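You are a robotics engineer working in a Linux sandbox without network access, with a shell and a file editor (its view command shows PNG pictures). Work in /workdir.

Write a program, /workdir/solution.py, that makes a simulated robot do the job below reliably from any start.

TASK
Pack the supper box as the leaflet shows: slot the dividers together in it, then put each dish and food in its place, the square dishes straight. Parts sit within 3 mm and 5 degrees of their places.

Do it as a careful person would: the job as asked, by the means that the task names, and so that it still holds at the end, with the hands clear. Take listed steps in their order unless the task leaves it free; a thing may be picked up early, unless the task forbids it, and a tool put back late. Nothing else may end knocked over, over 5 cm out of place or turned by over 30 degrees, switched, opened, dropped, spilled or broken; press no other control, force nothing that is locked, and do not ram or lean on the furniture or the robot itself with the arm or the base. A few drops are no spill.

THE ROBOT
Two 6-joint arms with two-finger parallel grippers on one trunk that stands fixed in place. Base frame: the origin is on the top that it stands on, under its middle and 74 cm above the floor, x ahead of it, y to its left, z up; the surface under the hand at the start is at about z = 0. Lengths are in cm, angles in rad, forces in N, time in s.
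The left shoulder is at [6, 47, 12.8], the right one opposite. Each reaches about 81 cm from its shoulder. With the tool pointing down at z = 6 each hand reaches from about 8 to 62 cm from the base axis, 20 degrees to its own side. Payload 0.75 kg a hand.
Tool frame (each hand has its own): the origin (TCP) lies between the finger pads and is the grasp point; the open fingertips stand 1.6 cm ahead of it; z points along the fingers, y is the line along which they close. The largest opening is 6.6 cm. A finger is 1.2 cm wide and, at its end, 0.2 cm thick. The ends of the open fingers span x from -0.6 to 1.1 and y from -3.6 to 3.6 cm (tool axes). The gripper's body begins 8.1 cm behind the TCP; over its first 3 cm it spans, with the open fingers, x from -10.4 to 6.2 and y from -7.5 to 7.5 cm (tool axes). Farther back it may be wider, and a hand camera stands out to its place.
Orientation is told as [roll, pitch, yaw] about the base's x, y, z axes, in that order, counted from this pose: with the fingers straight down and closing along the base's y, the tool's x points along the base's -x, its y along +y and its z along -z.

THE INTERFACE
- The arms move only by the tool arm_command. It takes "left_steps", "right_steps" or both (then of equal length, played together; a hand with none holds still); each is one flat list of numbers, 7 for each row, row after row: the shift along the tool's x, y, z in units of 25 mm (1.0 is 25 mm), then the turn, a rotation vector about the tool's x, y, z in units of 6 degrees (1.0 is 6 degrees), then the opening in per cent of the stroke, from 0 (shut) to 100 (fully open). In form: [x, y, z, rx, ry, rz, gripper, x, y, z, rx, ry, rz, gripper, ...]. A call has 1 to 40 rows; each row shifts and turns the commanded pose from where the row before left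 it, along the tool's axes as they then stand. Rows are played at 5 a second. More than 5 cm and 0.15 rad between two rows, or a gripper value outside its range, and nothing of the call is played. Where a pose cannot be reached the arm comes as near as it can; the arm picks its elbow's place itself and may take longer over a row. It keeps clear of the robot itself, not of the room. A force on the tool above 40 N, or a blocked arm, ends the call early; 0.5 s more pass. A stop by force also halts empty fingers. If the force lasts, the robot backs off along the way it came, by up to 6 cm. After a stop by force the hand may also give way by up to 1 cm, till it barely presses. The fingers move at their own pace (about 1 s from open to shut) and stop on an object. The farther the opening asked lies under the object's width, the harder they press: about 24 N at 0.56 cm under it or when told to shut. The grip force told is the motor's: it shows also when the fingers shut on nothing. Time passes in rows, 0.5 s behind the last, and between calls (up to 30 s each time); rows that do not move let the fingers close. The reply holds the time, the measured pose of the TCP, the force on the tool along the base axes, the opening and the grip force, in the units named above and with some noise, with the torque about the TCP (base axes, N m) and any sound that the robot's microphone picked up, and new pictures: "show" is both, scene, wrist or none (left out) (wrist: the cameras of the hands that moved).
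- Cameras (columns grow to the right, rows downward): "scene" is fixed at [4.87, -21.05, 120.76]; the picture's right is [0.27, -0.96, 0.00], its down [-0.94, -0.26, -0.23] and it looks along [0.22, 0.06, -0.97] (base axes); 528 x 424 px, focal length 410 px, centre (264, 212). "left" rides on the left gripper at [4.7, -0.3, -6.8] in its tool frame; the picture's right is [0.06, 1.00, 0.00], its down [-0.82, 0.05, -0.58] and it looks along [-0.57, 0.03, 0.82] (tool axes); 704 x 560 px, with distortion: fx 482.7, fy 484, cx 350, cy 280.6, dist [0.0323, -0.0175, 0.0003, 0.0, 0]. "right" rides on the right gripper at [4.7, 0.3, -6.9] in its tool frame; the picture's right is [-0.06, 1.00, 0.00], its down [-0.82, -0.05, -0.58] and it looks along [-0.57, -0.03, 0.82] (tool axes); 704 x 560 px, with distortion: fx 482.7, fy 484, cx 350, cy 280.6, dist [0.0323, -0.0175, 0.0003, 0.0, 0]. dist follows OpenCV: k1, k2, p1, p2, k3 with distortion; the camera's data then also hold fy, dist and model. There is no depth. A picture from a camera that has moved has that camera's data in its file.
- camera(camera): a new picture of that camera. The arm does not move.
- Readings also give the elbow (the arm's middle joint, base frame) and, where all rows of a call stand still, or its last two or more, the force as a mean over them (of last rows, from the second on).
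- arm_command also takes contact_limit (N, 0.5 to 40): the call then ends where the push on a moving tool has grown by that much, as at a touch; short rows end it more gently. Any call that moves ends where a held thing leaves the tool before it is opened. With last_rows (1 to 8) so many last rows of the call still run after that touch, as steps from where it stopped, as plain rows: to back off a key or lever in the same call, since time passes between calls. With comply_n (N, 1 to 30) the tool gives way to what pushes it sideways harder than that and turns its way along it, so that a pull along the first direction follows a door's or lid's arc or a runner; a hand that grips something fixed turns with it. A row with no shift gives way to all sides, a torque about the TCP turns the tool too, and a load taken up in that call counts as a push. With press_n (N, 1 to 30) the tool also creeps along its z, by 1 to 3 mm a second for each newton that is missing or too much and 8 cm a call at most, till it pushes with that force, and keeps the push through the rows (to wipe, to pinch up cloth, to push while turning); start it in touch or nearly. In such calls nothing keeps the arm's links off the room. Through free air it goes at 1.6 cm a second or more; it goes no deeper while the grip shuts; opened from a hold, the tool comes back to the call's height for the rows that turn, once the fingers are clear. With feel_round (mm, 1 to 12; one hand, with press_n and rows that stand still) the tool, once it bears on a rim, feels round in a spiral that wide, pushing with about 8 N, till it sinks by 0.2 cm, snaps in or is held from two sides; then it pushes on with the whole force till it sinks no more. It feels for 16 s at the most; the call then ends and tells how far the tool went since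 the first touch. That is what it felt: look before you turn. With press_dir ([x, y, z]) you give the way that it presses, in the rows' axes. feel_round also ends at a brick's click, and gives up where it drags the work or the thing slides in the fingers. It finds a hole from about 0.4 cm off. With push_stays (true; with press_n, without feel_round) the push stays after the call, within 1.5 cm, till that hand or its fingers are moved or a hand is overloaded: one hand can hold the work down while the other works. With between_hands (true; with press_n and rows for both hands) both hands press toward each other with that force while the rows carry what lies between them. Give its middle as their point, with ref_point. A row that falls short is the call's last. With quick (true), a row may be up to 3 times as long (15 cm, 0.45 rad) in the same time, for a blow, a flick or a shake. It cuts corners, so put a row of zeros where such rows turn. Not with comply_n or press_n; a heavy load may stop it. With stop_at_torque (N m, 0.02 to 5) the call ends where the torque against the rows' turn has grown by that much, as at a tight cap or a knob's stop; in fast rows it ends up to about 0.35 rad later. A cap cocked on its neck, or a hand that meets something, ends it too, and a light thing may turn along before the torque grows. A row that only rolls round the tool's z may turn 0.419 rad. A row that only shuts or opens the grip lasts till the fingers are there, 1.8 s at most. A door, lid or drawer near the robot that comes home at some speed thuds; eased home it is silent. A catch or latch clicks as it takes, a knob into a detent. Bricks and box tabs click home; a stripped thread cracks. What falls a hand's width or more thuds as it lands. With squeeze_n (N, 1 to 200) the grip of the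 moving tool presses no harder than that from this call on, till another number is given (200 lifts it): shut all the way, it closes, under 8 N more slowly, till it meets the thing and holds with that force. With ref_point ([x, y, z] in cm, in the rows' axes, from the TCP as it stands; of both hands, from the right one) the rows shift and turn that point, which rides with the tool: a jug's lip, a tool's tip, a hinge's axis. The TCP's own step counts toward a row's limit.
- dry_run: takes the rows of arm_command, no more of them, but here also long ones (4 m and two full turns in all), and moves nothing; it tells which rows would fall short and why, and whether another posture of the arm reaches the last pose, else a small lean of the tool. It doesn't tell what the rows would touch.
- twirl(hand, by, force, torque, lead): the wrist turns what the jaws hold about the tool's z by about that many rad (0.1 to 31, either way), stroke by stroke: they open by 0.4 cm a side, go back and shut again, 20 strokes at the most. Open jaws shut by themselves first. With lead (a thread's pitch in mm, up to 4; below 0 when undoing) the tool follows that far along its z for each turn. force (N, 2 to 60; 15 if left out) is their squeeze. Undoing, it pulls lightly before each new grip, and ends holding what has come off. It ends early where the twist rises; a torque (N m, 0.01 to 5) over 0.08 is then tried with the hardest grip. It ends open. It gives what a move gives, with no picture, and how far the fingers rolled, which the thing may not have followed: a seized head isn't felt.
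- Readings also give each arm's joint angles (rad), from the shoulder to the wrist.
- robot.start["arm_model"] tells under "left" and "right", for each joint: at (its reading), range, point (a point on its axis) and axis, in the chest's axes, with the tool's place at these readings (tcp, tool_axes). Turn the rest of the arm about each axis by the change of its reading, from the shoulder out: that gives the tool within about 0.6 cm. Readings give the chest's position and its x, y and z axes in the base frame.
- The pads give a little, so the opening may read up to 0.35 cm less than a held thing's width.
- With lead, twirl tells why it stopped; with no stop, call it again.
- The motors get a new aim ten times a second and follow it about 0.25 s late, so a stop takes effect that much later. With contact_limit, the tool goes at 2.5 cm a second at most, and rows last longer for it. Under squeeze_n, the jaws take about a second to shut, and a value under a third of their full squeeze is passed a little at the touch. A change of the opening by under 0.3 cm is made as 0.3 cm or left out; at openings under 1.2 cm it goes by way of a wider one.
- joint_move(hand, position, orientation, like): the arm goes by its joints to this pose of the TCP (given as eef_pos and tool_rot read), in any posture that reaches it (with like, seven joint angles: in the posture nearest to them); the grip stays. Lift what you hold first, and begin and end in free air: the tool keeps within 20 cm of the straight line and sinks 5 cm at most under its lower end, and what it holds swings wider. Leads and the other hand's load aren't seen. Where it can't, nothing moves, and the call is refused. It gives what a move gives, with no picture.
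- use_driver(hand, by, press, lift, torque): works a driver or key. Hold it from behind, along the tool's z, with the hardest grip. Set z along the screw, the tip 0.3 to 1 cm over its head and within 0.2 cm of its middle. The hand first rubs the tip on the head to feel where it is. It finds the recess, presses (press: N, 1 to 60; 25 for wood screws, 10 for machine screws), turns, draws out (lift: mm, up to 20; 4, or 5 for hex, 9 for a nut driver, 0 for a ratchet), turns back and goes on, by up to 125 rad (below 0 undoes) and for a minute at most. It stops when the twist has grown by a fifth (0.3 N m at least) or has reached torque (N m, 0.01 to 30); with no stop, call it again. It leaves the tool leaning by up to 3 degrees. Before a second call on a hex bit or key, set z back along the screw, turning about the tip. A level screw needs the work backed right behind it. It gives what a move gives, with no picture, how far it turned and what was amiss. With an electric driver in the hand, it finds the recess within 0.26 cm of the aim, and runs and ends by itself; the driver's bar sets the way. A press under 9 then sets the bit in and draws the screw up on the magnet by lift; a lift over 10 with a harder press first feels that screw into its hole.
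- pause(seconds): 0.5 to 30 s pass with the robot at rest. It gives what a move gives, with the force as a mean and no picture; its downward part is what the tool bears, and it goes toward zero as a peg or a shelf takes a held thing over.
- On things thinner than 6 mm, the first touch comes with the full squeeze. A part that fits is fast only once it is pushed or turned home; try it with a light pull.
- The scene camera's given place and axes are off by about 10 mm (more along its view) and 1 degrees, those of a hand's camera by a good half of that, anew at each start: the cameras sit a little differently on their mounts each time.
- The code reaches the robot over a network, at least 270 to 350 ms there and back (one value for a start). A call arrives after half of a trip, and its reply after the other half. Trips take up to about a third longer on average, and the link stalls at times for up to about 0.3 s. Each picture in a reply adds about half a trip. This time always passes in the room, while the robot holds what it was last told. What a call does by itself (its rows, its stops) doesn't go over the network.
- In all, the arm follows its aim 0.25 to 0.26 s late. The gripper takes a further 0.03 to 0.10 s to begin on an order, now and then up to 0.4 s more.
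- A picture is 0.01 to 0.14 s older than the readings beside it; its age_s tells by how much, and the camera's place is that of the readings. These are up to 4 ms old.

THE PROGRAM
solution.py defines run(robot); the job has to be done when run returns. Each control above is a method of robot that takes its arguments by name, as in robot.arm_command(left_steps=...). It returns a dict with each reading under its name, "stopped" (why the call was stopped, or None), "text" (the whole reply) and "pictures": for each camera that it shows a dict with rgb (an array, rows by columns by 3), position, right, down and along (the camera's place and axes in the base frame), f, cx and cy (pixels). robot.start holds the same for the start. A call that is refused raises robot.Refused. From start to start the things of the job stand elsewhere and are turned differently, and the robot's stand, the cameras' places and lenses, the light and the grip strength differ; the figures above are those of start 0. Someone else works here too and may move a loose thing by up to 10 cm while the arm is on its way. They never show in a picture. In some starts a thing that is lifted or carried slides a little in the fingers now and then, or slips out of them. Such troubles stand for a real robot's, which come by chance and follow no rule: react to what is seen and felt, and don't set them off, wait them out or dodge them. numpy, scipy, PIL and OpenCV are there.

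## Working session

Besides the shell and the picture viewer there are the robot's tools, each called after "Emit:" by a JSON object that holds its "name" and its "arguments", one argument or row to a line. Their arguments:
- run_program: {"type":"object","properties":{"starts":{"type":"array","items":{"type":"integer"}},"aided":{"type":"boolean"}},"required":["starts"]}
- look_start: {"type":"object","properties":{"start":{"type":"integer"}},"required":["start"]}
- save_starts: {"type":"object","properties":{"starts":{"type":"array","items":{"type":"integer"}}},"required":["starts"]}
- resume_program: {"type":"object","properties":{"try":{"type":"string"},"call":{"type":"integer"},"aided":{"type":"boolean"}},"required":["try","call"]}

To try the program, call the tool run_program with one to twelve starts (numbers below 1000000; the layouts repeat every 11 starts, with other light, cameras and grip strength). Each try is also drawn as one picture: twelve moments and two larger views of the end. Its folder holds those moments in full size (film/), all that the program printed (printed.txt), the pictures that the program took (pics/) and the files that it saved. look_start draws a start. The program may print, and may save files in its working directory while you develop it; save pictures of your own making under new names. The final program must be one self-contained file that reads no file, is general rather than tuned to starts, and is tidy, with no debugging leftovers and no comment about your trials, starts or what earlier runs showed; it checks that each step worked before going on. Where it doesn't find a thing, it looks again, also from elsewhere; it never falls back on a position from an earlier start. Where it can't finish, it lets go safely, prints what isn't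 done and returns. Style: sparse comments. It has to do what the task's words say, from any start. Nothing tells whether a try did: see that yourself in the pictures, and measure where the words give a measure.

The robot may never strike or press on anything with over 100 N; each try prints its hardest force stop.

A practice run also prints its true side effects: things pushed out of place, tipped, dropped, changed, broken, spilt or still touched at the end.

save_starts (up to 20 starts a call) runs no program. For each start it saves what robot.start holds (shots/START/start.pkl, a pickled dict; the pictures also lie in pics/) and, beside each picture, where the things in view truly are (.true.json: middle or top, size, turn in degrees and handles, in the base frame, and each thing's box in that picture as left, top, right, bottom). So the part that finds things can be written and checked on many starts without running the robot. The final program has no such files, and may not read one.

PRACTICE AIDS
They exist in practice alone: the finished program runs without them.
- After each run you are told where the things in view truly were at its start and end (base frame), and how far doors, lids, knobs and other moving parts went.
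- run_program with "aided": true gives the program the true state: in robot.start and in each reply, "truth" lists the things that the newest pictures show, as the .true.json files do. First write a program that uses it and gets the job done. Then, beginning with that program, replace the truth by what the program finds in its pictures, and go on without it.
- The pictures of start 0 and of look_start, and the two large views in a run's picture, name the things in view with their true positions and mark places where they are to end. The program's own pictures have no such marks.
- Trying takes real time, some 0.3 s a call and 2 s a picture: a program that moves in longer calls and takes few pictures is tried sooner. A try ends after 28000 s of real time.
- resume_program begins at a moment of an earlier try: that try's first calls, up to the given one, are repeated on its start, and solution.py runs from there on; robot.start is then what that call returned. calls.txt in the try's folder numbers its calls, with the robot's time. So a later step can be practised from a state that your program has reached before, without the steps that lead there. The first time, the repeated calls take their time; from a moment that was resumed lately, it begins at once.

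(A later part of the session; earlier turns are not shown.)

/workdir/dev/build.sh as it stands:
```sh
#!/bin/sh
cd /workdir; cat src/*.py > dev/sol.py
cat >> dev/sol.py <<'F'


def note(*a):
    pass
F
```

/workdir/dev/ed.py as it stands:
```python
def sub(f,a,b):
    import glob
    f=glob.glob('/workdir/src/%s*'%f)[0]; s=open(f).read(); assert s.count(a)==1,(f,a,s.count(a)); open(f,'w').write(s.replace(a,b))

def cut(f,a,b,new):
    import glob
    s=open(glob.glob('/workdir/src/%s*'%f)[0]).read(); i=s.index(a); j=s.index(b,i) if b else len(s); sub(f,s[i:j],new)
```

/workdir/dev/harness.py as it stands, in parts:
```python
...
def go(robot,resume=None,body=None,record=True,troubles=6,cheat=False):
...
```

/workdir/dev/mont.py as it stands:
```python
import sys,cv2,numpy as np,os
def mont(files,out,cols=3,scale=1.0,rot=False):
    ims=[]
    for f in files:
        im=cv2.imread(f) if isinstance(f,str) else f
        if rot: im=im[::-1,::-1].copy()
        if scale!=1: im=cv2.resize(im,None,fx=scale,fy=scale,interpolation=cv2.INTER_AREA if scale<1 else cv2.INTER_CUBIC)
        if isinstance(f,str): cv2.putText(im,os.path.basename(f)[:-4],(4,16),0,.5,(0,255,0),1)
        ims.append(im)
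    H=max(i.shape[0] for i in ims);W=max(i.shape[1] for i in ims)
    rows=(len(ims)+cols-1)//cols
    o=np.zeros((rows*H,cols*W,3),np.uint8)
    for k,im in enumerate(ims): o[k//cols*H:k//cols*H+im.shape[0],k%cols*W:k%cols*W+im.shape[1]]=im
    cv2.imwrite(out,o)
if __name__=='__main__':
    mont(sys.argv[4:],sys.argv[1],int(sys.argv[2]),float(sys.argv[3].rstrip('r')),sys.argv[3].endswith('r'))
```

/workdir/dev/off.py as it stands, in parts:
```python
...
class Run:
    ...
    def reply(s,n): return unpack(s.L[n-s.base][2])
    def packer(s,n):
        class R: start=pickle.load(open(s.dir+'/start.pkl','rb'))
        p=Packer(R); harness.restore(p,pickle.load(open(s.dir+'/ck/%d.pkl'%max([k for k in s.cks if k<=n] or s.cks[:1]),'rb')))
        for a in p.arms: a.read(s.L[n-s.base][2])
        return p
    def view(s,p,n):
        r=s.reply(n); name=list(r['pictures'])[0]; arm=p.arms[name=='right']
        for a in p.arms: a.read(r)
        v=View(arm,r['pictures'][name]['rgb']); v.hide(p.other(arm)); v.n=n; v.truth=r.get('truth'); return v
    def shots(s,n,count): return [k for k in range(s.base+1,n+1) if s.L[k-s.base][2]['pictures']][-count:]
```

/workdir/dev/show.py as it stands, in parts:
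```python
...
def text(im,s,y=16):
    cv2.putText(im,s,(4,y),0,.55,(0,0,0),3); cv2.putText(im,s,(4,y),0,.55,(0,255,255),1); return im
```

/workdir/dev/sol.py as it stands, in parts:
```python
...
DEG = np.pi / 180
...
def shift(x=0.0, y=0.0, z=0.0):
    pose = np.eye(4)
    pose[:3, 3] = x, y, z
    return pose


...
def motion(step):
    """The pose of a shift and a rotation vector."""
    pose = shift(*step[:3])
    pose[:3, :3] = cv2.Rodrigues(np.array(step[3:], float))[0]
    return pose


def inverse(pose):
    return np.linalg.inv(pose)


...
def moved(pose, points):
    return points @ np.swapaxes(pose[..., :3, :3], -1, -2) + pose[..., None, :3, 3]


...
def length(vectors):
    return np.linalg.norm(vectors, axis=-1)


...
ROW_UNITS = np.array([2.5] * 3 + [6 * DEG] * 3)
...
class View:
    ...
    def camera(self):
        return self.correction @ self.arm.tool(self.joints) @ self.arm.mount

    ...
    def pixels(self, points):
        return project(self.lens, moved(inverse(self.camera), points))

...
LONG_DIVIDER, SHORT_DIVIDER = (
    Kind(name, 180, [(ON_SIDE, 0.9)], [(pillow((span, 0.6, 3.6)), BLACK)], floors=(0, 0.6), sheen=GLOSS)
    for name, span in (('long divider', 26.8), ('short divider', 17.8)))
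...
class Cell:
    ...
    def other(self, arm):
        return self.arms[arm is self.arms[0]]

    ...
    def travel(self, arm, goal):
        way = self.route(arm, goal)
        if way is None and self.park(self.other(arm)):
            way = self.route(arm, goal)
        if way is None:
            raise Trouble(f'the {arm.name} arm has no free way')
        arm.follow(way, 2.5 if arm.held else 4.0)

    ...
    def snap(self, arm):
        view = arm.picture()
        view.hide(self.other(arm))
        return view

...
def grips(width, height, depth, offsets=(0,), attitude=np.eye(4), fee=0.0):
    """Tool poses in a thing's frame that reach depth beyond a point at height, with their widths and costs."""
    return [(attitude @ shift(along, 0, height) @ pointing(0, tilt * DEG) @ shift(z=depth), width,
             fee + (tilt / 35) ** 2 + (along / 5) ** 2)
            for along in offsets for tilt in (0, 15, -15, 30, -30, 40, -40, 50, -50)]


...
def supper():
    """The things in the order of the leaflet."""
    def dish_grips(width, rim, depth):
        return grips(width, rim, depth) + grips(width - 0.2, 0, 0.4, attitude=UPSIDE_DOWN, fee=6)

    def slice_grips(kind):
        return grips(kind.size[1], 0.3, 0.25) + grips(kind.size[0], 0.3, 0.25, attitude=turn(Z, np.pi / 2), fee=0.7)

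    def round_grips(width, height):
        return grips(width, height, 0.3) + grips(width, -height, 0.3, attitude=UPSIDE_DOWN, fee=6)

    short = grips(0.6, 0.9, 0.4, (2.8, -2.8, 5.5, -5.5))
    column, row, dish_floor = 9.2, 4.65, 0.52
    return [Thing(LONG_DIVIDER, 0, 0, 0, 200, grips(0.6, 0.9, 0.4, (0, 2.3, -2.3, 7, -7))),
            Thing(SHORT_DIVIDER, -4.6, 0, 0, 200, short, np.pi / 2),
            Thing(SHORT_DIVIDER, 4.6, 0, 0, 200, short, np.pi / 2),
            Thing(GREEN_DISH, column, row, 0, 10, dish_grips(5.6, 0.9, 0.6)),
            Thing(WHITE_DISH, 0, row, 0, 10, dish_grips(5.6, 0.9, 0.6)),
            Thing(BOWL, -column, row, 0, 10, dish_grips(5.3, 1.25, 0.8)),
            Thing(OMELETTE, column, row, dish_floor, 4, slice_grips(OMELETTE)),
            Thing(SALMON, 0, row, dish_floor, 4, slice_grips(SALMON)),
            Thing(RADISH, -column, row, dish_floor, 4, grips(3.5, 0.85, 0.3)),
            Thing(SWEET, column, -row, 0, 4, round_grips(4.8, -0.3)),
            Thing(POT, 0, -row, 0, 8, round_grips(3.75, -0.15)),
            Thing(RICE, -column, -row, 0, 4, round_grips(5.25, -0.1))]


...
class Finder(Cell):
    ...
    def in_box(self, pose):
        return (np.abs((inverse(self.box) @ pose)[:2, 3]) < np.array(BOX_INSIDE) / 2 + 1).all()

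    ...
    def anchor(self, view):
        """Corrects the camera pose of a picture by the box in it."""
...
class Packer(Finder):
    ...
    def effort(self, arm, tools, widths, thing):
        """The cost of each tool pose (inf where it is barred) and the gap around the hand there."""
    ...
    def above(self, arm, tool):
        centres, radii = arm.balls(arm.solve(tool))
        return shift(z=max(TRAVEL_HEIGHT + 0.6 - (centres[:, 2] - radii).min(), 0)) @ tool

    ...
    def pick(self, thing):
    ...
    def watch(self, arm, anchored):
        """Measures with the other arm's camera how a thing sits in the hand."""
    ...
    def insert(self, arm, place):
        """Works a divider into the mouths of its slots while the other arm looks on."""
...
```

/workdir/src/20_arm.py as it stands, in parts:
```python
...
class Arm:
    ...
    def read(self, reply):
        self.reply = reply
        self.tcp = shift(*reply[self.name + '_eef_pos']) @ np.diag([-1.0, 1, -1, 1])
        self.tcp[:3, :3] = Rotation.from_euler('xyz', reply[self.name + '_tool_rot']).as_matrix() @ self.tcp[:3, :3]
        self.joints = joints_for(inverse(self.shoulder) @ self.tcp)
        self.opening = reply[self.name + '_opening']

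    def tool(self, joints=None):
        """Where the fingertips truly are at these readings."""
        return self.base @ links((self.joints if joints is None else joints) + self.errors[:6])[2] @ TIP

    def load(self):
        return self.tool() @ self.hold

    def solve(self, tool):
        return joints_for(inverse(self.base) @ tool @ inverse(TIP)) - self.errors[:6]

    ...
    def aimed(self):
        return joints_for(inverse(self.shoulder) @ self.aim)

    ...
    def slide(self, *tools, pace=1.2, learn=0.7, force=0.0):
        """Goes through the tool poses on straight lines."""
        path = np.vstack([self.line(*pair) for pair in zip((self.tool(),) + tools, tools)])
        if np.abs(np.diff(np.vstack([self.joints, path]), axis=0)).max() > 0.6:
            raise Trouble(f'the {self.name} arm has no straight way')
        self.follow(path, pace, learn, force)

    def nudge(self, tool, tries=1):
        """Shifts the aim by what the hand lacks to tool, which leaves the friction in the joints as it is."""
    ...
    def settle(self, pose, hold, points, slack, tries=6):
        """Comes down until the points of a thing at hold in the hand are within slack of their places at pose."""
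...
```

```bash
cd /workdir; cat > w/ins.py <<'E'
import sys,re,glob
for d in sorted(glob.glob('/workdir/runs/%s*'%sys.argv[1])):
    print('==',d[-11:]); last=None; k=0; line=''
    for l in open(d+'/log.txt'):
        w=l.split(); num=lambda s:[float(x) for x in re.findall(r'-?\d+\.?\d*',s)]
        if w[3]=='choose' and 'divider' in l: print('  pick',w[0],' '.join(w[4:5]+w[8:13])); k=0
        elif w[3]=='watch': last=l
        elif w[3]=='settle' and last: 
            b=re.findall(r'\[([^\]]*)\]',last); print('    hover',b[0],'| rot',b[1],'| err',b[2] if len(b)>2 else '',last.split()[-2]) if k==0 else 0; last=None
        elif w[3]=='shaken': sh=num(' '.join(w[4:]))
        elif w[3]=='ends':
            e=num(' '.join(w[4:])); k+=1; b=re.findall(r'\[([^\]]*)\]',last); last=None
            if k<=int(sys.argv[2]): print('    %s x%.2f y(%.2f %.2f) z(%.2f %.2f)  read x%.2f z(%.2f %.2f) err %s'%(w[0],(e[0]+e[3])/2,e[1],e[4],e[2],e[5],sh[0],sh[2],sh[5],b[2] if len(b)>2 else ''))
        elif w[3]=='miss' and 'divider' in l: print('    miss',w[0],' '.join(w[6:]))
        if int(w[0])>int(sys.argv[3]): break
E
python3 w/ins.py 022 3 330
```

```text
== 022_start22
    miss 121 [-28.54 18.21 0.03] [ 0.33 0.06 -31.61] 0
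  pick 121 long left 40.00 [-2.04 0. 0.59]
    hover -0.23 0.06 -0.75 | rot 0.21 4.92 0.03 | err -0.05 -0.01 -0.02 y-0.1
    144 x-0.61 y(-0.10 0.03) z(4.57 2.25)  read x-0.23 z(3.26 3.06) err  0.1 -0.03 -0. 
    149 x-0.55 y(0.04 0.06) z(3.85 2.26)  read x-0.25 z(3.25 3.07) err  0.04 0.01 -0.05
    154 x-0.53 y(0.03 0.05) z(3.91 2.24)  read x-0.28 z(3.41 3.16) err 0. 0.01 0.13
== 022_start23
    miss 124 [-30.41 8.12 0.09] [ 0.88 -0.19 -20.75] 0
  pick 124 long left 15.00 [-2.2 0. 0.51]
    hover -0.02 -0.06 -0.22 | rot -0.03 0.71 0.12 | err  0.02 -0. -0.05 y-0.2
    146 x-0.06 y(-0.01 0.09) z(3.17 3.36)  read x-0.01 z(3.01 3.03) err -0.03 -0.04 -0.07
    miss 159 [-0.56 0.08 1.57] [ 0.09 -5.61 0.24] 0
    miss 180 [ 0.26 -0.07 -0.03] [ 0. 0. -0.04] 1
    miss 185 [ -3.93 -36.57 0.04] [ 0.47 0.45 69.05] 0
  pick 185 short left 30.00 [ 2.6 -0.
    hover  0.03 -0.19 -0.32 | rot -0.12 0.31 0.1  | err -0.01 0.11 0.04 y-0.3
    208 x0.09 y(0.28 0.27) z(3.58 3.58)  read x-0.02 z(3.34 3.29) err -0. 0.13 0.02
    213 x0.04 y(-0.13 0.20) z(3.07 3.62)  read x-0.01 z(3.48 3.41) err 0.1 0.08 0.06
    218 x-0.57 y(-0.10 -0.09) z(2.93 3.20)  read x-0.05 z(3.14 3.10) err 0.58 0.1 0.03
    miss 229 [-0.26 -0.12 2.62] [-0.06 -0.72 1.66] 0
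  pick 229 short right 15.00 [ 2.7 -0.
    244 x-0.04 y(0.06 0.07) z(3.04 2.30)  read x0.02 z(2.43 2.59) err  0.07 -0.14 0.03
    miss 256 [ 0.06 -0.14 2.22] [-0.17 5.96 0. ] 0
    miss 278 [ 0.16 -0.08 0.2 ] [-0.03 -1.2 -0.02] 1
    miss 295 [-0. -0.07 0.05] [ 0.07 0.12 -0.16] 2
    miss 300 [ 0.38 -29.29 0.03] [ 0.19 0.16 69.74] 0
  pick 300 short left 15.00 [-2.7 0. 0.51]
    hover  0.92 -0.11 -0.08 | rot  0.05 -1.38 -2.07 | err -0.92 0.15 -0.46 y2.1
    324 x-0.94 y(-0.35 0.32) z(3.81 2.59)  read x0.09 z(3.31 3.39) err  0.01 -0.09 0. 
    329 x-0.81 y(-0.22 0.13) z(3.85 2.46)  read x-0.61 z(3.35 3.16) err -0.03 -0.04 -0.05
== 022_start24
    miss 98 [-19.36 -30.77 0.04] [ 0.27 -0.07 74.42] 0
  pick 98 long right 50.00 [1.99 0. 0.64]
    hover  0.08 0.23 -0.39 | rot  0.12 0.1 -0.21 | err -0.08 -0.14 0.09 y-0.6
    128 x0.04 y(0.05 -0.18) z(3.16 3.54)  read x-0.08 z(3.24 3.15) err -0.01 -0.13 0.05
    133 x0.01 y(0.07 -0.20) z(3.05 3.57)  read x-0.01 z(3.42 3.26) err  0.04 -0.15 0.09
    138 x-0.03 y(0.08 -0.11) z(2.99 3.62)  read x-0.07 z(3.38 3.27) err  0.08 -0.1 -0. 
    miss 162 [ 0. -0.02 2.51] [-0.03 1.92 0.08] 0
    miss 186 [-0.1 0.02 -0.07] [-0.05 -0.24 0.01] 1
    miss 191 [-31.97 19.7 0.03] [ 0.38 -0.07 -15.48] 0
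  pick 191 short left 15.00 [-2.7 0. 0.51]
    hover -0.23 -0.06 -0.18 | rot -0.15 0.11 0.5  | err  0.1 0.05 -0.02 y-0.2
    215 x0.17 y(0.05 0.03) z(3.17 3.70)  read x-0.09 z(3.18 3.14) err  0.03 -0.13 -0.03
    220 x0.05 y(0.09 -0.11) z(2.72 3.66)  read x-0.09 z(3.07 2.97) err -0.01 -0.1 0.02
    226 x0.00 y(0.07 -0.09) z(2.38 3.53)  read x-0.13 z(2.81 2.68) err  0.06 0. -0.05
== 022_start25
    miss 99 [13.96 36.8 0.02] [ 0.28 -0.34 -77.15] 0
  pick 99 long left 40.00 [ 0.26 -0.
    hover  0.34 0.13 -0.72 | rot 0.16 0.2 0.05 | err -0.01 0.02 -0.08 y-0.1
    126 x-0.09 y(-0.19 0.05) z(3.65 3.15)  read x0.04 z(3.07 2.99) err  0.09 -0.03 -0.1 
    131 x0.27 y(-0.16 -0.03) z(3.52 2.89)  read x0.01 z(3.26 3.32) err -0.31 0.09 -0. 
    136 x0.04 y(0.05 0.02) z(3.23 3.04)  read x0.18 z(3.07 3.08) err -0.06 -0.04 -0.03
    miss 149 [0. 0.03 2.15] [ 0.11 -1.11 -0.01] 0
    miss 176 [ 0.08 -0.04 0.01] [-0.23 -0.13 -0.05] 1
    miss 181 [-35.67 4.97 -0.06] [ 1.21 0.19 12.97] 0
  pick 181 short left 40.00 [-2.54 0. 0.59]
    hover  0.06 0.03 -0.26 | rot -0.07 0.42 -0.14 | err  0.04 -0.04 -0.01 y0.4
    209 x-0.02 y(0.10 -0.00) z(3.44 3.23)  read x-0.21 z(3.05 2.89) err -0.02 -0.01 -0.04
    214 x0.40 y(-0.02 -0.00) z(3.22 3.22)  read x-0.05 z(3.23 3.19) err -0.47 -0.06 -0.02
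    miss 226 [-0.11 -0.05 2.41] [-0. -1.2 0.17] 0
    miss 253 [ -0.08 -10.4 -0.57] [ -0.5 0.46 -89.97] 0
  pick 253 short right 0.00 [ 2.8 -0.
== 022_start26
    miss 115 [ 8.74 35.85 -0.03] [ 0.48 -0.25 -72.58] 0
  pick 115 long left 30.00 [-2.1 0. 0.55]
    hover -0.04 0.17 -0.08 | rot 0.06 0.18 0.02 | err  0.04 -0.03 -0.12 y0.6
    137 x0.01 y(0.00 0.02) z(3.17 3.10)  read x0.04 z(2.96 2.93) err -0.01 0. -0.04
    miss 148 [-0.65 0.06 2.29] [ 0.21 -2.19 -0.19] 0
    miss 175 [0.1 0.02 0.19] [-0. -0.22 0.09] 1
    miss 191 [-0.02 -0.05 -0.04] [-0.06 0.01 0.07] 2
    miss 196 [-34.54 -0.27 -0.07] [ 0.46 0.3 17.63] 0
  pick 196 short left 30.00 [-2.6 0. 0.55]
    hover -0.13 -0.04 -0.1  | rot -0.01 0.56 -0.52 | err -0.08 0.01 -0.12 y0.7
    222 x-0.06 y(-0.10 0.02) z(3.35 3.45)  read x-0.14 z(3.11 3.08) err  0.01 -0.02 -0.1 
    227 x0.02 y(-0.04 0.05) z(3.20 3.35)  read x-0.10 z(3.28 3.26) err -0.06 -0.06 -0.08
    miss 238 [-0.12 -0.01 2.45] [ 0.02 -0.71 0.04] 0
    miss 261 [-0.71 -0.01 -0.08] [-0.01 1.6 0.22] 1
    miss 266 [-33.01 4.68 -0.1 ] [ 0.17 0.27 17.44] 0
  pick 266 short left 15.00 [-2.7 0. 0.51]
    hover -0.13 -0.01 -0.05 | rot -0.02 0.12 -0.05 | err  0.02 -0.04 -0.08 y-0.4
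    290 x0.05 y(0.05 -0.04) z(3.20 3.44)  read x-0.09 z(3.04 3.03) err -0.01 -0.06 -0.02
    295 x0.01 y(0.10 0.00) z(3.00 3.41)  read x-0.02 z(3.15 3.14) err  0.01 -0.01 -0. 
    300 x-0.01 y(0.09 -0.03) z(2.89 3.44)  read x-0.08 z(3.08 3.07) err  0.12 0.01 -0.07
== 022_start27
    miss 98 [-28.93 10.91 0.11] [ 0.37 -0.08 -23.47] 0
  pick 98 long left 30.00 [-2.1 0. 0.55]
    hover -0.3 -0.09 -0.6  | rot -0.03 1.03 0.06 | err  0.04 0.05 -0.04 y0.3
    124 x0.14 y(0.04 -0.21) z(3.27 3.77)  read x-0.17 z(3.06 2.76) err -0.02 -0.02 -0.02
    129 x0.11 y(-0.00 -0.12) z(3.00 3.62)  read x-0.07 z(3.27 3.24) err -0.08 -0.03 -0.01
    134 x-0.04 y(-0.01 -0.14) z(3.01 3.61)  read x-0.08 z(3.24 3.15) err -0.04 -0.01 -0.01
== 022_start28
    miss 97 [-25.36 20.18 -0.08] [-0.12 -0.16 2.31] 0
  pick 97 long left 15.00 [-2.2 0. 0.51]
    hover -0.16 -0.02 -0.3  | rot 0.02 0.67 0.34 | err 0.02 0.02 0.02 y-0.5
    124 x-0.13 y(-0.04 -0.03) z(3.52 3.26)  read x-0.16 z(3.16 2.98) err  0.1 -0.06 -0.09
    129 x0.01 y(0.01 -0.03) z(3.13 3.32)  read x-0.11 z(3.29 3.21) err -0.11 -0.08 -0.03
    miss 140 [-0.13 -0.01 2.55] [0.06 0.39 0.07] 0
    miss 171 [ 0.06 -0.02 0.01] [-0.1 -0.2 0. ] 1
    miss 176 [15.52 29.74 -0.06] [ -0.26 -0.28 -87.72] 0
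  pick 176 short left 0.00 [-2.8 0. 0.5]
    hover 0.05 0.04 0.32 | rot -1.26 0.32 0.05 | err  0.04 0.04 -0.04 y0.1
    hover  0.17 0.22 -0.02 | rot  0.11 -2.06 -0.33 | err  0.03 -0.05 0.03 y-0.3
    214 x0.06 y(0.03 0.08) z(3.28 3.28)  read x0.09 z(3.08 3.12) err  0.08 -0.02 0.02
    miss 226 [ 0.19 -0.06 2.91] [0.01 6.77 0.15] 0
  pick 226 short right 0.00 [ 2.8 -0.
    239 x-0.10 y(-0.03 0.05) z(3.97 1.85)  read x0.17 z(2.46 2.67) err  0.02 -0.07 0.1 
    244 x-0.07 y(-0.03 0.04) z(4.04 1.84)  read x0.21 z(2.37 2.59) err -0. 0.04 0.07
    249 x-0.07 y(0.05 -0.01) z(3.95 1.86)  read x0.18 z(2.42 2.62) err -0.11 -0.06 0.01
== 022_start29
    miss 97 [-40.28 11.99 -0.06] [ 0.3 0.3 18.86] 0
  pick 97 long left 15.00 [-2.2 0. 0.51]
    hover -0.01 -0.01 -0.47 | rot -0.01 0.27 0.08 | err -0.08 -0.06 -0.08 y0.3
    122 x0.37 y(-0.05 -0.05) z(3.52 3.14)  read x-0.13 z(2.84 2.68) err -0.49 0.02 -0.03
    127 x-0.05 y(-0.09 -0.02) z(3.42 3.06)  read x0.27 z(3.26 3.46) err -0.07 0.03 -0.04
    132 x0.49 y(0.00 -0.01) z(3.26 2.95)  read x-0.14 z(3.12 3.03) err -0.42 0.03 -0.01
    miss 143 [-0.06 0.05 2.5 ] [-0.05 -2.14 0.03] 0
    miss 170 [-0.16 0.05 -0.37] [ 0.15 -2.02 -0.16] 1
    miss 175 [ 7.88 43.13 -0.04] [ 1.21 -0.63 -71.04] 0
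  pick 175 short left 40.00 [-2.54 0. 0.59]
    hover -0.03 0.1 -0.48 | rot 0.11 0.06 0.07 | err  0.16 -0.23 0.18 y0.2
    199 x0.03 y(-0.05 0.04) z(3.44 3.27)  read x-0.07 z(2.92 2.82) err  0.02 0.05 -0.05
    204 x-0.03 y(0.14 0.06) z(3.21 3.25)  read x0.04 z(3.32 3.29) err  0.1 -0.06 0.07
    miss 217 [-0.01 0.05 2.85] [-0.12 -2.33 -0.2 ] 0
    miss 245 [-0.03 -0.06 -0.02] [-0.01 -0.18 -0.04] 1
    miss 250 [ 3.65 32.32 -0.06] [ 0.25 0.03 -70.93] 0
  pick 250 short left 15.00 [-2.7 0. 0.51]
    hover -0.12 0.06 -0.23 | rot 0.01 0.27 0.07 | err  0.06 -0.07 0.03 y0.6
    273 x0.01 y(0.04 -0.02) z(3.12 3.28)  read x-0.10 z(2.96 2.92) err -0.03 -0.13 -0. 
    miss 284 [-0.09 -0.1 2.65] [ 0.17 -3.81 -0.16] 0
    miss 311 [ 0.05 -0.54 0.08] [ 0.45 0.32 89.96] 0
  pick 311 short right 0.00 [-2.8 0. 0.5]
    hover  0.18 0.17 -0.26 | rot -0.12 -0.24 -0.17 | err -0.15 -0.08 -0.13 y-0.1
== 022_start30
    miss 151 [25.45 25.46 0.02] [ 0.19 -0.48 -82.45] 0
  pick 151 long left 0.00 [-0. 0. 0.5]
    hover  0.14 -0.22 -0.29 | rot -0.18 -0.34 0.17 | err 0.11 0.14 0.01 y0.8
    175 x0.05 y(0.02 -0.07) z(3.34 3.24)  read x0.06 z(2.89 3.06) err 0.03 0.11 0.01
    miss 187 [-0.02 0.07 2.77] [ 0.27 -1.23 0.06] 0
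    miss 211 [-0.21 -0.05 -0.06] [-0.13 0.05 -0.02] 1
    miss 216 [-24.71 25.29 -0.01] [ 0.83 -0.03 7.97] 0
  pick 216 short left 0.00 [-2.8 0. 0.5]
    hover -0.21 -0.08 -0.12 | rot -0.04 0.28 -0.13 | err  0.03 -0.03 -0.07 y0.9
    239 x0.08 y(0.07 -0.07) z(3.23 3.75)  read x-0.04 z(3.24 3.22) err  0.15 -0.12 0.01
    244 x0.04 y(0.06 -0.07) z(3.11 3.72)  read x0.01 z(3.25 3.30) err  0.09 -0.02 -0.01
    249 x-0.01 y(-0.06 -0.16) z(2.76 3.58)  read x-0.07 z(3.25 3.23) err 0.15 0.08 0.14
== 022_start31
    miss 98 [17.14 32.02 0.02] [ 0.36 0.02 -89.78] 0
  pick 98 long left 15.00 [ 0.1 -0.
    hover -0.03 0.16 -0.26 | rot  0.12 0.03 -0.05 | err  0.04 -0.12 0.05 y0.1
    122 x0.04 y(-0.01 0.11) z(3.28 3.09)  read x-0.05 z(3.00 2.86) err -0.06 -0.12 0.02
    miss 135 [ 0.01 -0.04 1.87] [-0.1 1.45 -0.03] 0
    miss 158 [-0.01 -0.1 -0.11] [-0.3 0.09 -0.22] 1
    miss 162 [-31.96 17.2 0.08] [0.69 0.08 0.48] 0
  pick 162 short left 0.00 [-2.8 0. 0.5]
    hover -0.2 -0.07 -0.25 | rot -0.03 0.3 -0.11 | err  0.08 -0.06 0.01 y0.0
    185 x0.11 y(0.02 -0.10) z(3.31 3.64)  read x-0.05 z(3.20 3.12) err -0.02 -0.07 0.02
    190 x0.01 y(0.03 -0.10) z(3.26 3.70)  read x0.03 z(3.38 3.37) err  0.09 -0.07 0.02
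    195 x0.04 y(0.08 -0.09) z(3.25 3.69)  read x-0.03 z(3.42 3.40) err  0.06 -0. -0.07
== 022_start32
    miss 97 [-6.65 32.64 0.02] [ -0.05 0.11 -72.61] 0
  pick 97 long left 40.00 [-2.04 0. 0.59]
    hover -0.04 0.08 -0.28 | rot  0.07 -0.78 -0.52 | err 0.04 0.04 0.11 y-0.1
    122 x-0.06 y(-0.05 0.03) z(3.55 2.98)  read x-0.02 z(2.96 2.84) err 0.02 0.01 0.04
    127 x-0.07 y(0.07 0.03) z(2.89 2.96)  read x-0.10 z(2.95 2.77) err  0.07 -0.04 -0.02
    miss 139 [-0.04 0.06 2.05] [-0. 0.65 -0.13] 0
    miss 163 [ 0.29 -0.06 -0.01] [-0.15 0.01 0.01] 1
    miss 168 [-31.25 -15.54 0.08] [ 0.19 0.55 17.61] 0
  pick 168 short right 30.00 [5.3 0. 0.55]
    hover  0.15 0.04 -0.26 | rot  0.07 -2.34 -1.16 | err -0.05 0.04 -0.06 y0.3
    193 x0.07 y(-0.08 0.01) z(3.44 2.95)  read x0.05 z(3.32 3.24) err -0.23 -0.04 0.31
    198 x-0.16 y(-0.18 0.06) z(3.76 3.14)  read x0.24 z(2.96 3.03) err -0.01 0.04 0.05
    203 x-0.17 y(-0.19 0.04) z(3.81 3.16)  read x-0.04 z(3.25 3.22) err -0.03 -0.08 0.02
    miss 232 [0.09 0.02 2.9 ] [-0.06 5.14 -0.11] 0
  pick 232 short right 0.00 [ 2.8 -0.
    244 x-0.07 y(0.12 0.09) z(3.61 2.07)  read x0.34 z(2.40 2.70) err  0.08 -0.13 0.07
    249 x-0.07 y(0.04 0.02) z(3.65 2.10)  read x0.29 z(2.41 2.67) err  0.08 -0.05 0.03
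    254 x-0.06 y(0.01 0.05) z(3.74 2.05)  read x0.17 z(2.51 2.70) err -0.09 -0.03 0.01
    miss 297 [0.08 0.05 2.54] [-0.08 6.16 -0.14] 0
  pick 297 short right 0.00 [-2.8 0. 0.5]
    309 x-0.17 y(0.14 0.05) z(3.44 1.51)  read x0.28 z(2.61 2.91) err -0.08 -0.09 0.03
    314 x-0.04 y(0.21 0.06) z(3.37 1.50)  read x0.08 z(2.71 2.80) err -0.06 -0.15 0.08
    miss 326 [ 0.1 -0.05 2.02] [-0.06 3.64 0.08] 0
```

```bash
cd /workdir; cat > w/zoom.py <<'E'
"""zoom on divider ends: RUN n..."""
exec(open('/workdir/dev/off.py').read())
r=Run(sys.argv[1]); ims=[]; ti=int(sys.argv[2])
for n in map(int,sys.argv[3:]):
    p=r.packer(n-1); th=p.things[ti]
    for k in r.shots(n,2):
        v=r.view(p,k)
        try: p.find_box=lambda:None; p.anchor(v)
        except Trouble: pass
        for e in moved(p.box@th.place,th.ends+[0,0,3.6]):
            c=v.pixels(e[None])[0]; R=int(2.2*480/length(v.camera[:3,3]-e))
            M=np.float32([[150/R,0,150-c[0]*150/R],[0,150/R,150-c[1]*150/R]])
            im=cv2.warpAffine(v.rgb,M,(300,300),flags=cv2.INTER_CUBIC); im=np.uint8(255*(im/255)**.6)
            ims.append(show.text(im,str(k)))
mont(ims,'w/m.jpg',4,1)
E
python3 w/zoom.py 022_start27 0 124 129 134 140
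```

```text
(no output)
```

View /workdir/w/m.jpg

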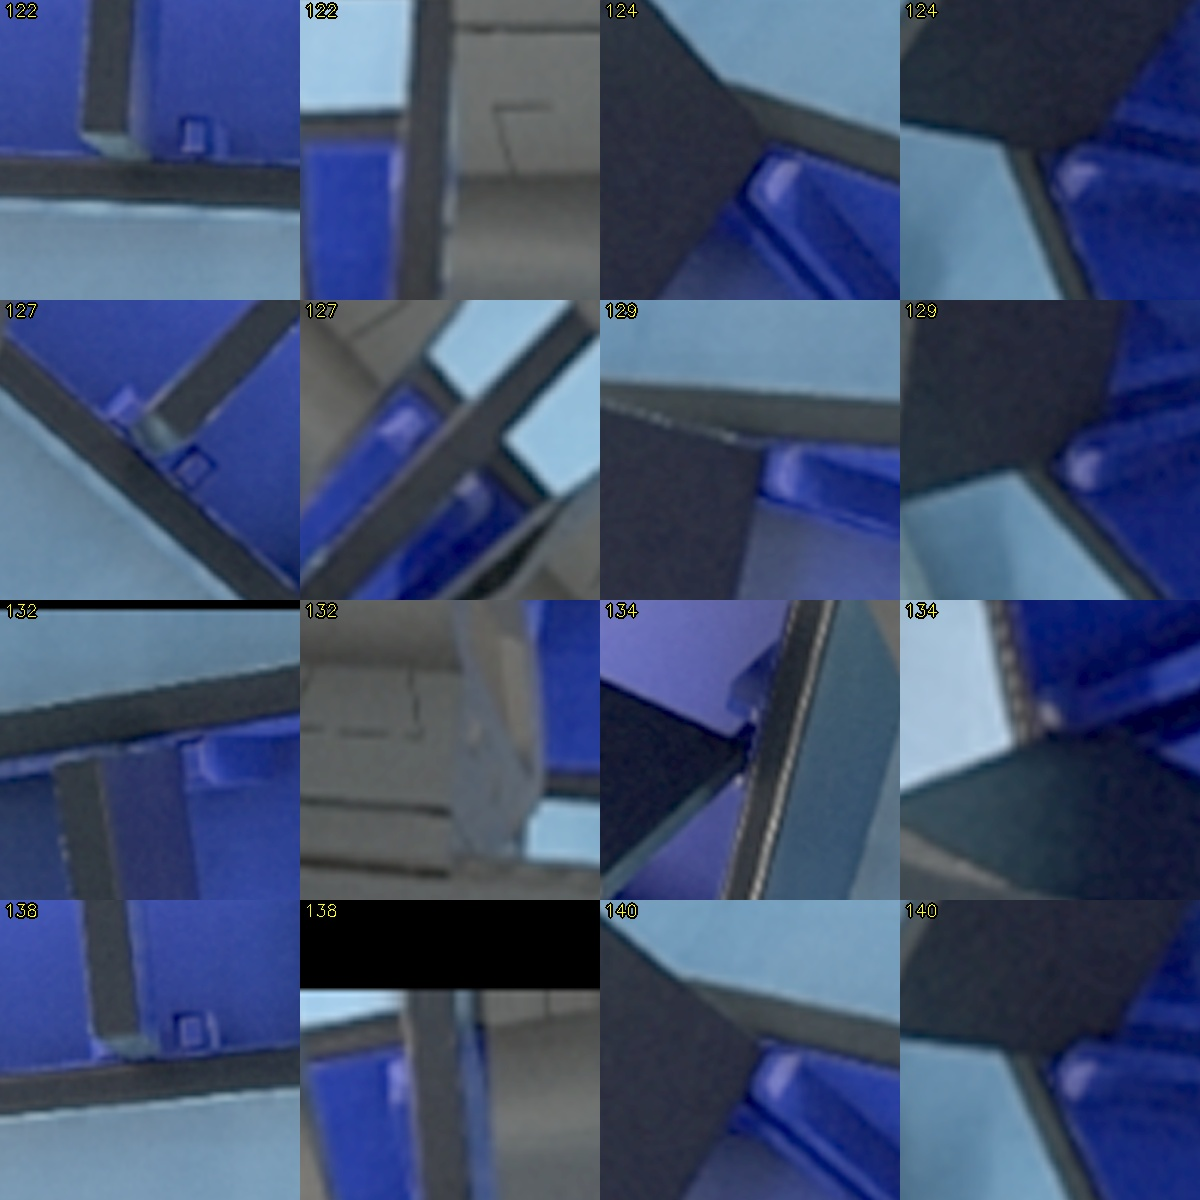

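```bash
cd /workdir; cat > w/e8.py <<'E'
import sys; sys.path.insert(0,'/workdir/dev')
from ed import *
sub('70',"    short = grips(0.6, 0.9, 0.4, (2.8, -2.8, 5.5, -5.5))\n","    strip = grips(0.6, 0.5, 0.7)\n")
sub('70',"grips(0.6, 0.9, 0.4, (0, 2.3, -2.3, 7, -7))","strip")
sub('70',"-4.6, 0, 0, 200, short,","-4.6, 0, 0, 200, strip,")
sub('70',"(SHORT_DIVIDER, 4.6, 0, 0, 200, short,","(SHORT_DIVIDER, 4.6, 0, 0, 200, strip,")
E
python3 w/e8.py; sh dev/build.sh
cat >> dev/harness.py <<'E'
def auto(robot,cands):
    for name,n in cands:
        r=load('/workdir/runs/%s/rec.pkl'%name); base=int(open('/workdir/runs/%s/log.txt'%name).readline().split()[0]) if 'calibrated' not in open('/workdir/runs/%s/log.txt'%name).read() else 0
        if n-base<len(r) and all(np.abs(np.subtract(r[n-base][2][h+'_eef_pos'],robot.start[h+'_eef_pos'])).max()<.5 for h in('left','right')): return name,n
    raise SystemExit('no match')
E
cat > dev/x1.py <<'E'
import harness,sol; from sol import *
def body(p):
    note=sol.note; r=p.arms[0].robot
    th=next(t for t in p.things[:3] if not p.in_box(t.pose)); p.pick(th); arm=[a for a in p.arms if a.held][0]; oth=p.other(arm)
    places=p.box@th.place@th.spins; place=places[p.effort(arm,shift(z=2.4)@places@inverse(arm.hold),arm.width,th)[0].argmin()]
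    ends=lambda:moved(inverse(place)@arm.load(),th.ends)-th.ends
    F=lambda:arm.reply[arm.name+'_ft_force']
    def tr():
        T={t['name']:t for t in r.last['truth']}; b=T.get('lacquer supper box'); return b and (b['centre'],b['tilt'])
    p.travel(arm,arm.solve(p.above(arm,place@inverse(arm.hold))))
    arm.slide(shift(z=5.2)@place@inverse(arm.hold)); p.watch(arm,True)
    for h in (3.4,3.2,3.0,2.8,2.5):
        arm.settle(shift(z=4.1)@place,arm.hold,th.ends,[.05,.06,.15]); note('X hover read',ends()); p.watch(arm,True); note('X hover seen',ends(),tr())
        arm.settle(shift(z=4.1)@place,arm.hold,th.ends,[.05,.06,.15]); note('X hover read',ends())
        for z in np.arange(3.8,h-.01,-.2):
            arm.nudge(shift(z=z)@place@inverse(arm.hold)); note('X down',z,ends(),F())
        arm.nudge(shift(z=h)@place@inverse(arm.hold),2); note('X down',h,ends(),F())
        p.watch(arm,True); note('X seen',h,ends(),tr())
        arm.slide(shift(z=4.5-ends()[:,2].min())@arm.tool(),learn=0); p.snap(oth); note('X lifted',ends(),F(),tr())
        if tr() and tr()[0][2]>2.25: break
E
cat > solution.py <<'E'
import sys; sys.path.insert(0,'/workdir/dev')
import harness,x1
def run(robot): harness.go(robot,resume=harness.auto(robot,[('022_start26',115),('022_start31',162)]),body=x1.body)
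E
ls runs/022_start26/ck | sort -n | head -5; ls runs/022_start31/ck | sort -n | head -12 | tr '\n' ' '
```

```text
110.pkl
115.pkl
122.pkl
143.pkl
148.pkl
93.pkl 98.pkl 108.pkl 130.pkl 135.pkl 154.pkl 158.pkl 162.pkl 170.pkl 196.pkl 213.pkl 214.pkl 
```

Emit:
{"name": "resume_program", "arguments": {
  "try": "022_start26",
  "call": 115,
  "aided": true
}}

```text
start 26: the program ran to its end; ended at 454 s after 63 calls; force stops 0; side effects: sb long is still touched; picture: runs/023_start26/film.png
truly, at the start (base frame, cm): lacquer supper box middle [27.0, -10.3, 2.2], turned 160.0 degrees; long divider middle [47.2, 20.6, 2.4], turned -92.0 degrees; short divider middle [38.2, 21.0, 2.4], turned -92.0 degrees; short divider middle [42.7, 20.8, 2.4], turned -92.0 degrees; little blue bowl middle [25.8, 11.0, 1.3], turned 110.0 degrees; square white dish middle [31.2, 27.2, 0.9], turned 177.0 degrees; square green dish middle [14.3, 31.2, 0.9], turned 169.0 degrees; simmered radish round middle [16.0, -37.5, 1.6], turned -15.0 degrees; grilled salmon piece middle [36.8, -41.4, 2.4], turned -146.0 degrees; rolled omelette slice middle [35.3, -58.1, 1.2], turned -173.0 degrees; moulded rice cake middle [42.7, -50.0, 2.6], turned -168.0 degrees; lidded soy pot middle [44.9, -36.1, 2.5], turned 77.0 degrees; pink bean sweet middle [18.4, -29.4, 1.6], turned 50.0 degrees; divider rack middle [42.7, 20.8, 0.8], turned -92.0 degrees; leaflet middle [60.7, -11.7, 13.3], turned -86.0 degrees; food board middle [32.4, -41.0, 0.6], turned -90.0 degrees
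truly, at the end (base frame, cm): lacquer supper box middle [27.0, -10.2, 3.9], turned 161.0 degrees; long divider middle [26.9, -10.4, 7.0], turned -20.0 degrees; short divider middle [38.0, 21.0, 2.4], turned -92.0 degrees; short divider middle [42.5, 20.8, 2.4], turned -92.0 degrees; little blue bowl middle [25.8, 11.0, 1.3], turned 110.0 degrees; square white dish middle [31.2, 27.2, 0.9], turned 177.0 degrees; square green dish middle [14.3, 31.2, 0.9], turned 169.0 degrees; simmered radish round middle [16.0, -37.5, 1.6], turned -15.0 degrees; grilled salmon piece middle [36.8, -41.4, 2.4], turned -146.0 degrees; rolled omelette slice middle [35.3, -58.1, 1.2], turned -173.0 degrees; moulded rice cake middle [42.7, -50.0, 2.6], turned -168.0 degrees; lidded soy pot middle [44.9, -36.1, 2.5], turned 77.0 degrees; pink bean sweet middle [18.4, -29.4, 1.6], turned 50.0 degrees; food board middle [32.4, -41.0, 0.6], turned -90.0 degrees; leaflet middle [60.7, -11.7, 13.3], turned -86.0 degrees; divider rack middle [42.5, 20.8, 0.8], turned -92.0 degrees
```

Emit:
{"name": "resume_program", "arguments": {
  "try": "022_start31",
  "call": 162,
  "aided": true
}}

```text
start 31: the program ran to its end; ended at 404 s after 0 calls; force stops 0; side effects: none; picture: runs/024_start31/film.png
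truly, at the start (base frame, cm): lacquer supper box middle [38.1, 1.9, 2.2], turned -177.0 degrees; long divider middle [53.2, 34.9, 2.4], turned -86.0 degrees; short divider middle [44.3, 34.4, 2.4], turned -86.0 degrees; short divider middle [48.7, 34.6, 2.4], turned -86.0 degrees; little blue bowl middle [28.6, 18.2, 1.3], turned -42.0 degrees; square white dish middle [22.9, 30.3, 0.9], turned -29.0 degrees; square green dish middle [25.0, 46.6, 0.9], turned -127.0 degrees; simmered radish round middle [23.9, -37.1, 1.6], turned -108.0 degrees; grilled salmon piece middle [49.9, -16.1, 1.2], turned -88.0 degrees; rolled omelette slice middle [33.9, -19.6, 2.1], turned 43.0 degrees; moulded rice cake middle [42.9, -25.1, 3.1], turned 123.0 degrees; lidded soy pot middle [52.4, -29.3, 2.5], turned -108.0 degrees; pink bean sweet middle [31.3, -45.0, 2.8], turned -31.0 degrees; food board middle [37.4, -33.1, 0.6], turned -91.0 degrees; divider rack middle [48.7, 34.6, 0.8], turned -86.0 degrees; leaflet middle [68.2, 0.2, 13.3], turned -94.0 degrees
truly, at the end (base frame, cm): lacquer supper box middle [38.1, 1.9, 2.2], turned -177.0 degrees; long divider middle [38.1, 1.9, 2.4], turned 3.0 degrees; short divider middle [44.2, 34.3, 2.4], turned -86.0 degrees; short divider middle [48.7, 34.6, 2.4], turned -86.0 degrees; little blue bowl middle [28.6, 18.2, 1.3], turned -42.0 degrees; square white dish middle [22.9, 30.3, 0.9], turned -29.0 degrees; square green dish middle [25.0, 46.6, 0.9], turned -127.0 degrees; simmered radish round middle [23.9, -37.1, 1.6], turned -108.0 degrees; grilled salmon piece middle [49.9, -16.1, 1.2], turned -88.0 degrees; rolled omelette slice middle [33.9, -19.6, 2.1], turned 43.0 degrees; moulded rice cake middle [42.9, -25.1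, 3.1], turned 123.0 degrees; lidded soy pot middle [52.4, -29.3, 2.5], turned -108.0 degrees; pink bean sweet middle [31.3, -45.0, 2.8], turned -31.0 degrees; rice seasoning jar middle [72.7, 50.0, 4.8], turned -96.0 degrees; pickled plums jar middle [73.9, 59.0, 4.3], turned -78.0 degrees; divider rack middle [48.7, 34.6, 0.8], turned -86.0 degrees
 a in p.arms if a.held][0]; oth=p.other(arm)
                                                              ~~~~~~^^^^
  File "/workdir/dev/sol.py", line 1374, in pick
    arm, grip, width, opening = self.choose(thing)
                                ~~~~~~~~~~~^^^^^^^
  File "/workdir/dev/sol.py", line 1339, in choose
    for arm, onward in self.onward(thing)[0].items():
                       ~~~~~~~~~~~^^^^^^^
  File "/workdir/dev/sol.py", line 1323, in onward
    raise Trouble(f'the place of the {thing.kind.name} is out of reach')
sol.Trouble: the place of the short divider is out of reach
```

```bash
cd /workdir; for d in runs/02[34]*; do echo $d; grep -E " (X|CRASH|choose) " $d/log.txt | cut -d' ' -f1,4- | cut -c1-150; done
```

```text
runs/023_start26
115 choose long divider 1.84 inf left 30.00 [ 0.35 0. -0.11] 0.60 1.47
136 X hover read [[-0.05 0.01 4.16] [-0.05 -0.01 4.16]]
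140 X hover seen [[-0.11 -0.02 4.35] [-0.11 -0.04 4.46]] 27.00 -10.30 2.20 0
146 X hover read [[-0.1 0.05 3.98] [-0.1 0.02 3.9 ]]
147 X down 3.80 [[-0.08 0.09 3.81] [-0.08 0.14 3.63]] -1.70 6.30 -0.50
148 X down 3.60 [[-0.02 0.04 3.64] [-0.02 0.12 3.46]] -1.60 4.70 -1.50
149 X down 3.40 [[ 0.04 -0.02 3.6 ] [ 0.04 0.11 3.42]] -0.80 5.60 0.30
149 X down 3.40 [[ 0.04 -0.02 3.6 ] [ 0.04 0.11 3.42]] -0.80 5.60 0.30
153 X seen 3.40 [[ 0.12 -0.05 3.57] [ 0.12 0.03 3.41]] 27.00 -10.30 2.20 0
155 X lifted [[ 0.18 -0.09 4.52] [ 0.18 0.04 4.34]] 0.80 -3.50 -1.40 27.00 -10.30 2.20 0
160 X hover read [[0.04 0.03 4.09] [0.04 0.09 4.08]]
164 X hover seen [[-0.04 0.12 4.17] [-0.04 0.15 4.08]] 27.00 -10.30 2.20 0
166 X hover read [[-0.05 0.03 4.1 ] [-0.05 0.01 4.21]]
167 X down 3.80 [[-0.07 0.04 4.12] [-0.07 0.05 4.17]] -2.00 4.50 -0.80
168 X down 3.60 [[-0.04 -0.09 3.6 ] [-0.04 -0.11 3.65]] -0.10 2.80 -0.20
169 X down 3.40 [[ 0.04 -0.19 3.55] [ 0.04 -0.25 3.65]] 0.80 -0.70 1.40
170 X down 3.20 [[ 0.04 0.02 2.91] [ 0.04 -0.27 3.14]] 0.10 -4.70 4.70
172 X down 3.20 [[-0. 0.07 2.77] [-0. -0.27 3.06]] 1.10 -7.40 1.90
176 X seen 3.20 [[ 0.12 0.09 2.1 ] [ 0.07 -0.31 3.65]] 27.00 -10.20 2.20 0
178 X lifted [[-0.02 0.11 3.85] [-0.05 -0.09 5.04]] -0.70 -1.40 -6.60 27.00 -10.20 3.90 0
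runs/024_start31
162 CRASH Traceback (most recent call last): File "/workdir/dev/harness.py", line 80, in go try: body(Packer(robot)) if body else sol.run(robot) ~~~~^
```

```bash
cd /workdir; cat > w/joints.py <<'E'
exec(open('/workdir/dev/off.py').read())
r=Run(sys.argv[1]); a,b=map(int,sys.argv[2:4]); p=r.packer(r.cks[0]); h=sys.argv[4]; arm=p.arms[h=='right']
n0=r.cks[0]; aim=arm.aim; arm.read(r.L[n0-r.base][2]); q0=arm.joints; a0=arm.aimed()
f=lambda v:' '.join('%6.2f'%x for x in v/DEG)
for n in range(n0+1,b+1):
    nm,k,rep=r.L[n-r.base]
    rows=np.reshape(k.get(h+'_steps',[]),(-1,7))
    for row in rows: aim=aim@motion(row[:6]*ROW_UNITS)
    arm.read(rep); arm.aim=aim
    if rep['stopped'] and len(rows): aim=arm.aim=arm.tcp
    if n>=a: print(n,'%2d'%len(rows),'%5.1f'%rep['time_s'],'da',f(arm.aimed()-a0),'| dq',f(arm.joints-q0),'| e',f(arm.aimed()-arm.joints))
    q0=arm.joints; a0=arm.aimed()
print(f(arm.joints),'sag',f(arm.sag))
E
python3 w/joints.py 023 128 178 left
```

```text
Traceback (most recent call last):
  File "/workdir/w/joints.py", line 2, in <module>
    r=Run(sys.argv[1]); a,b=map(int,sys.argv[2:4]); p=r.packer(r.cks[0]); h=sys.argv[4]; arm=p.arms[h=='right']
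                                                               ~~~~~^^^
IndexError: list index out of range
```

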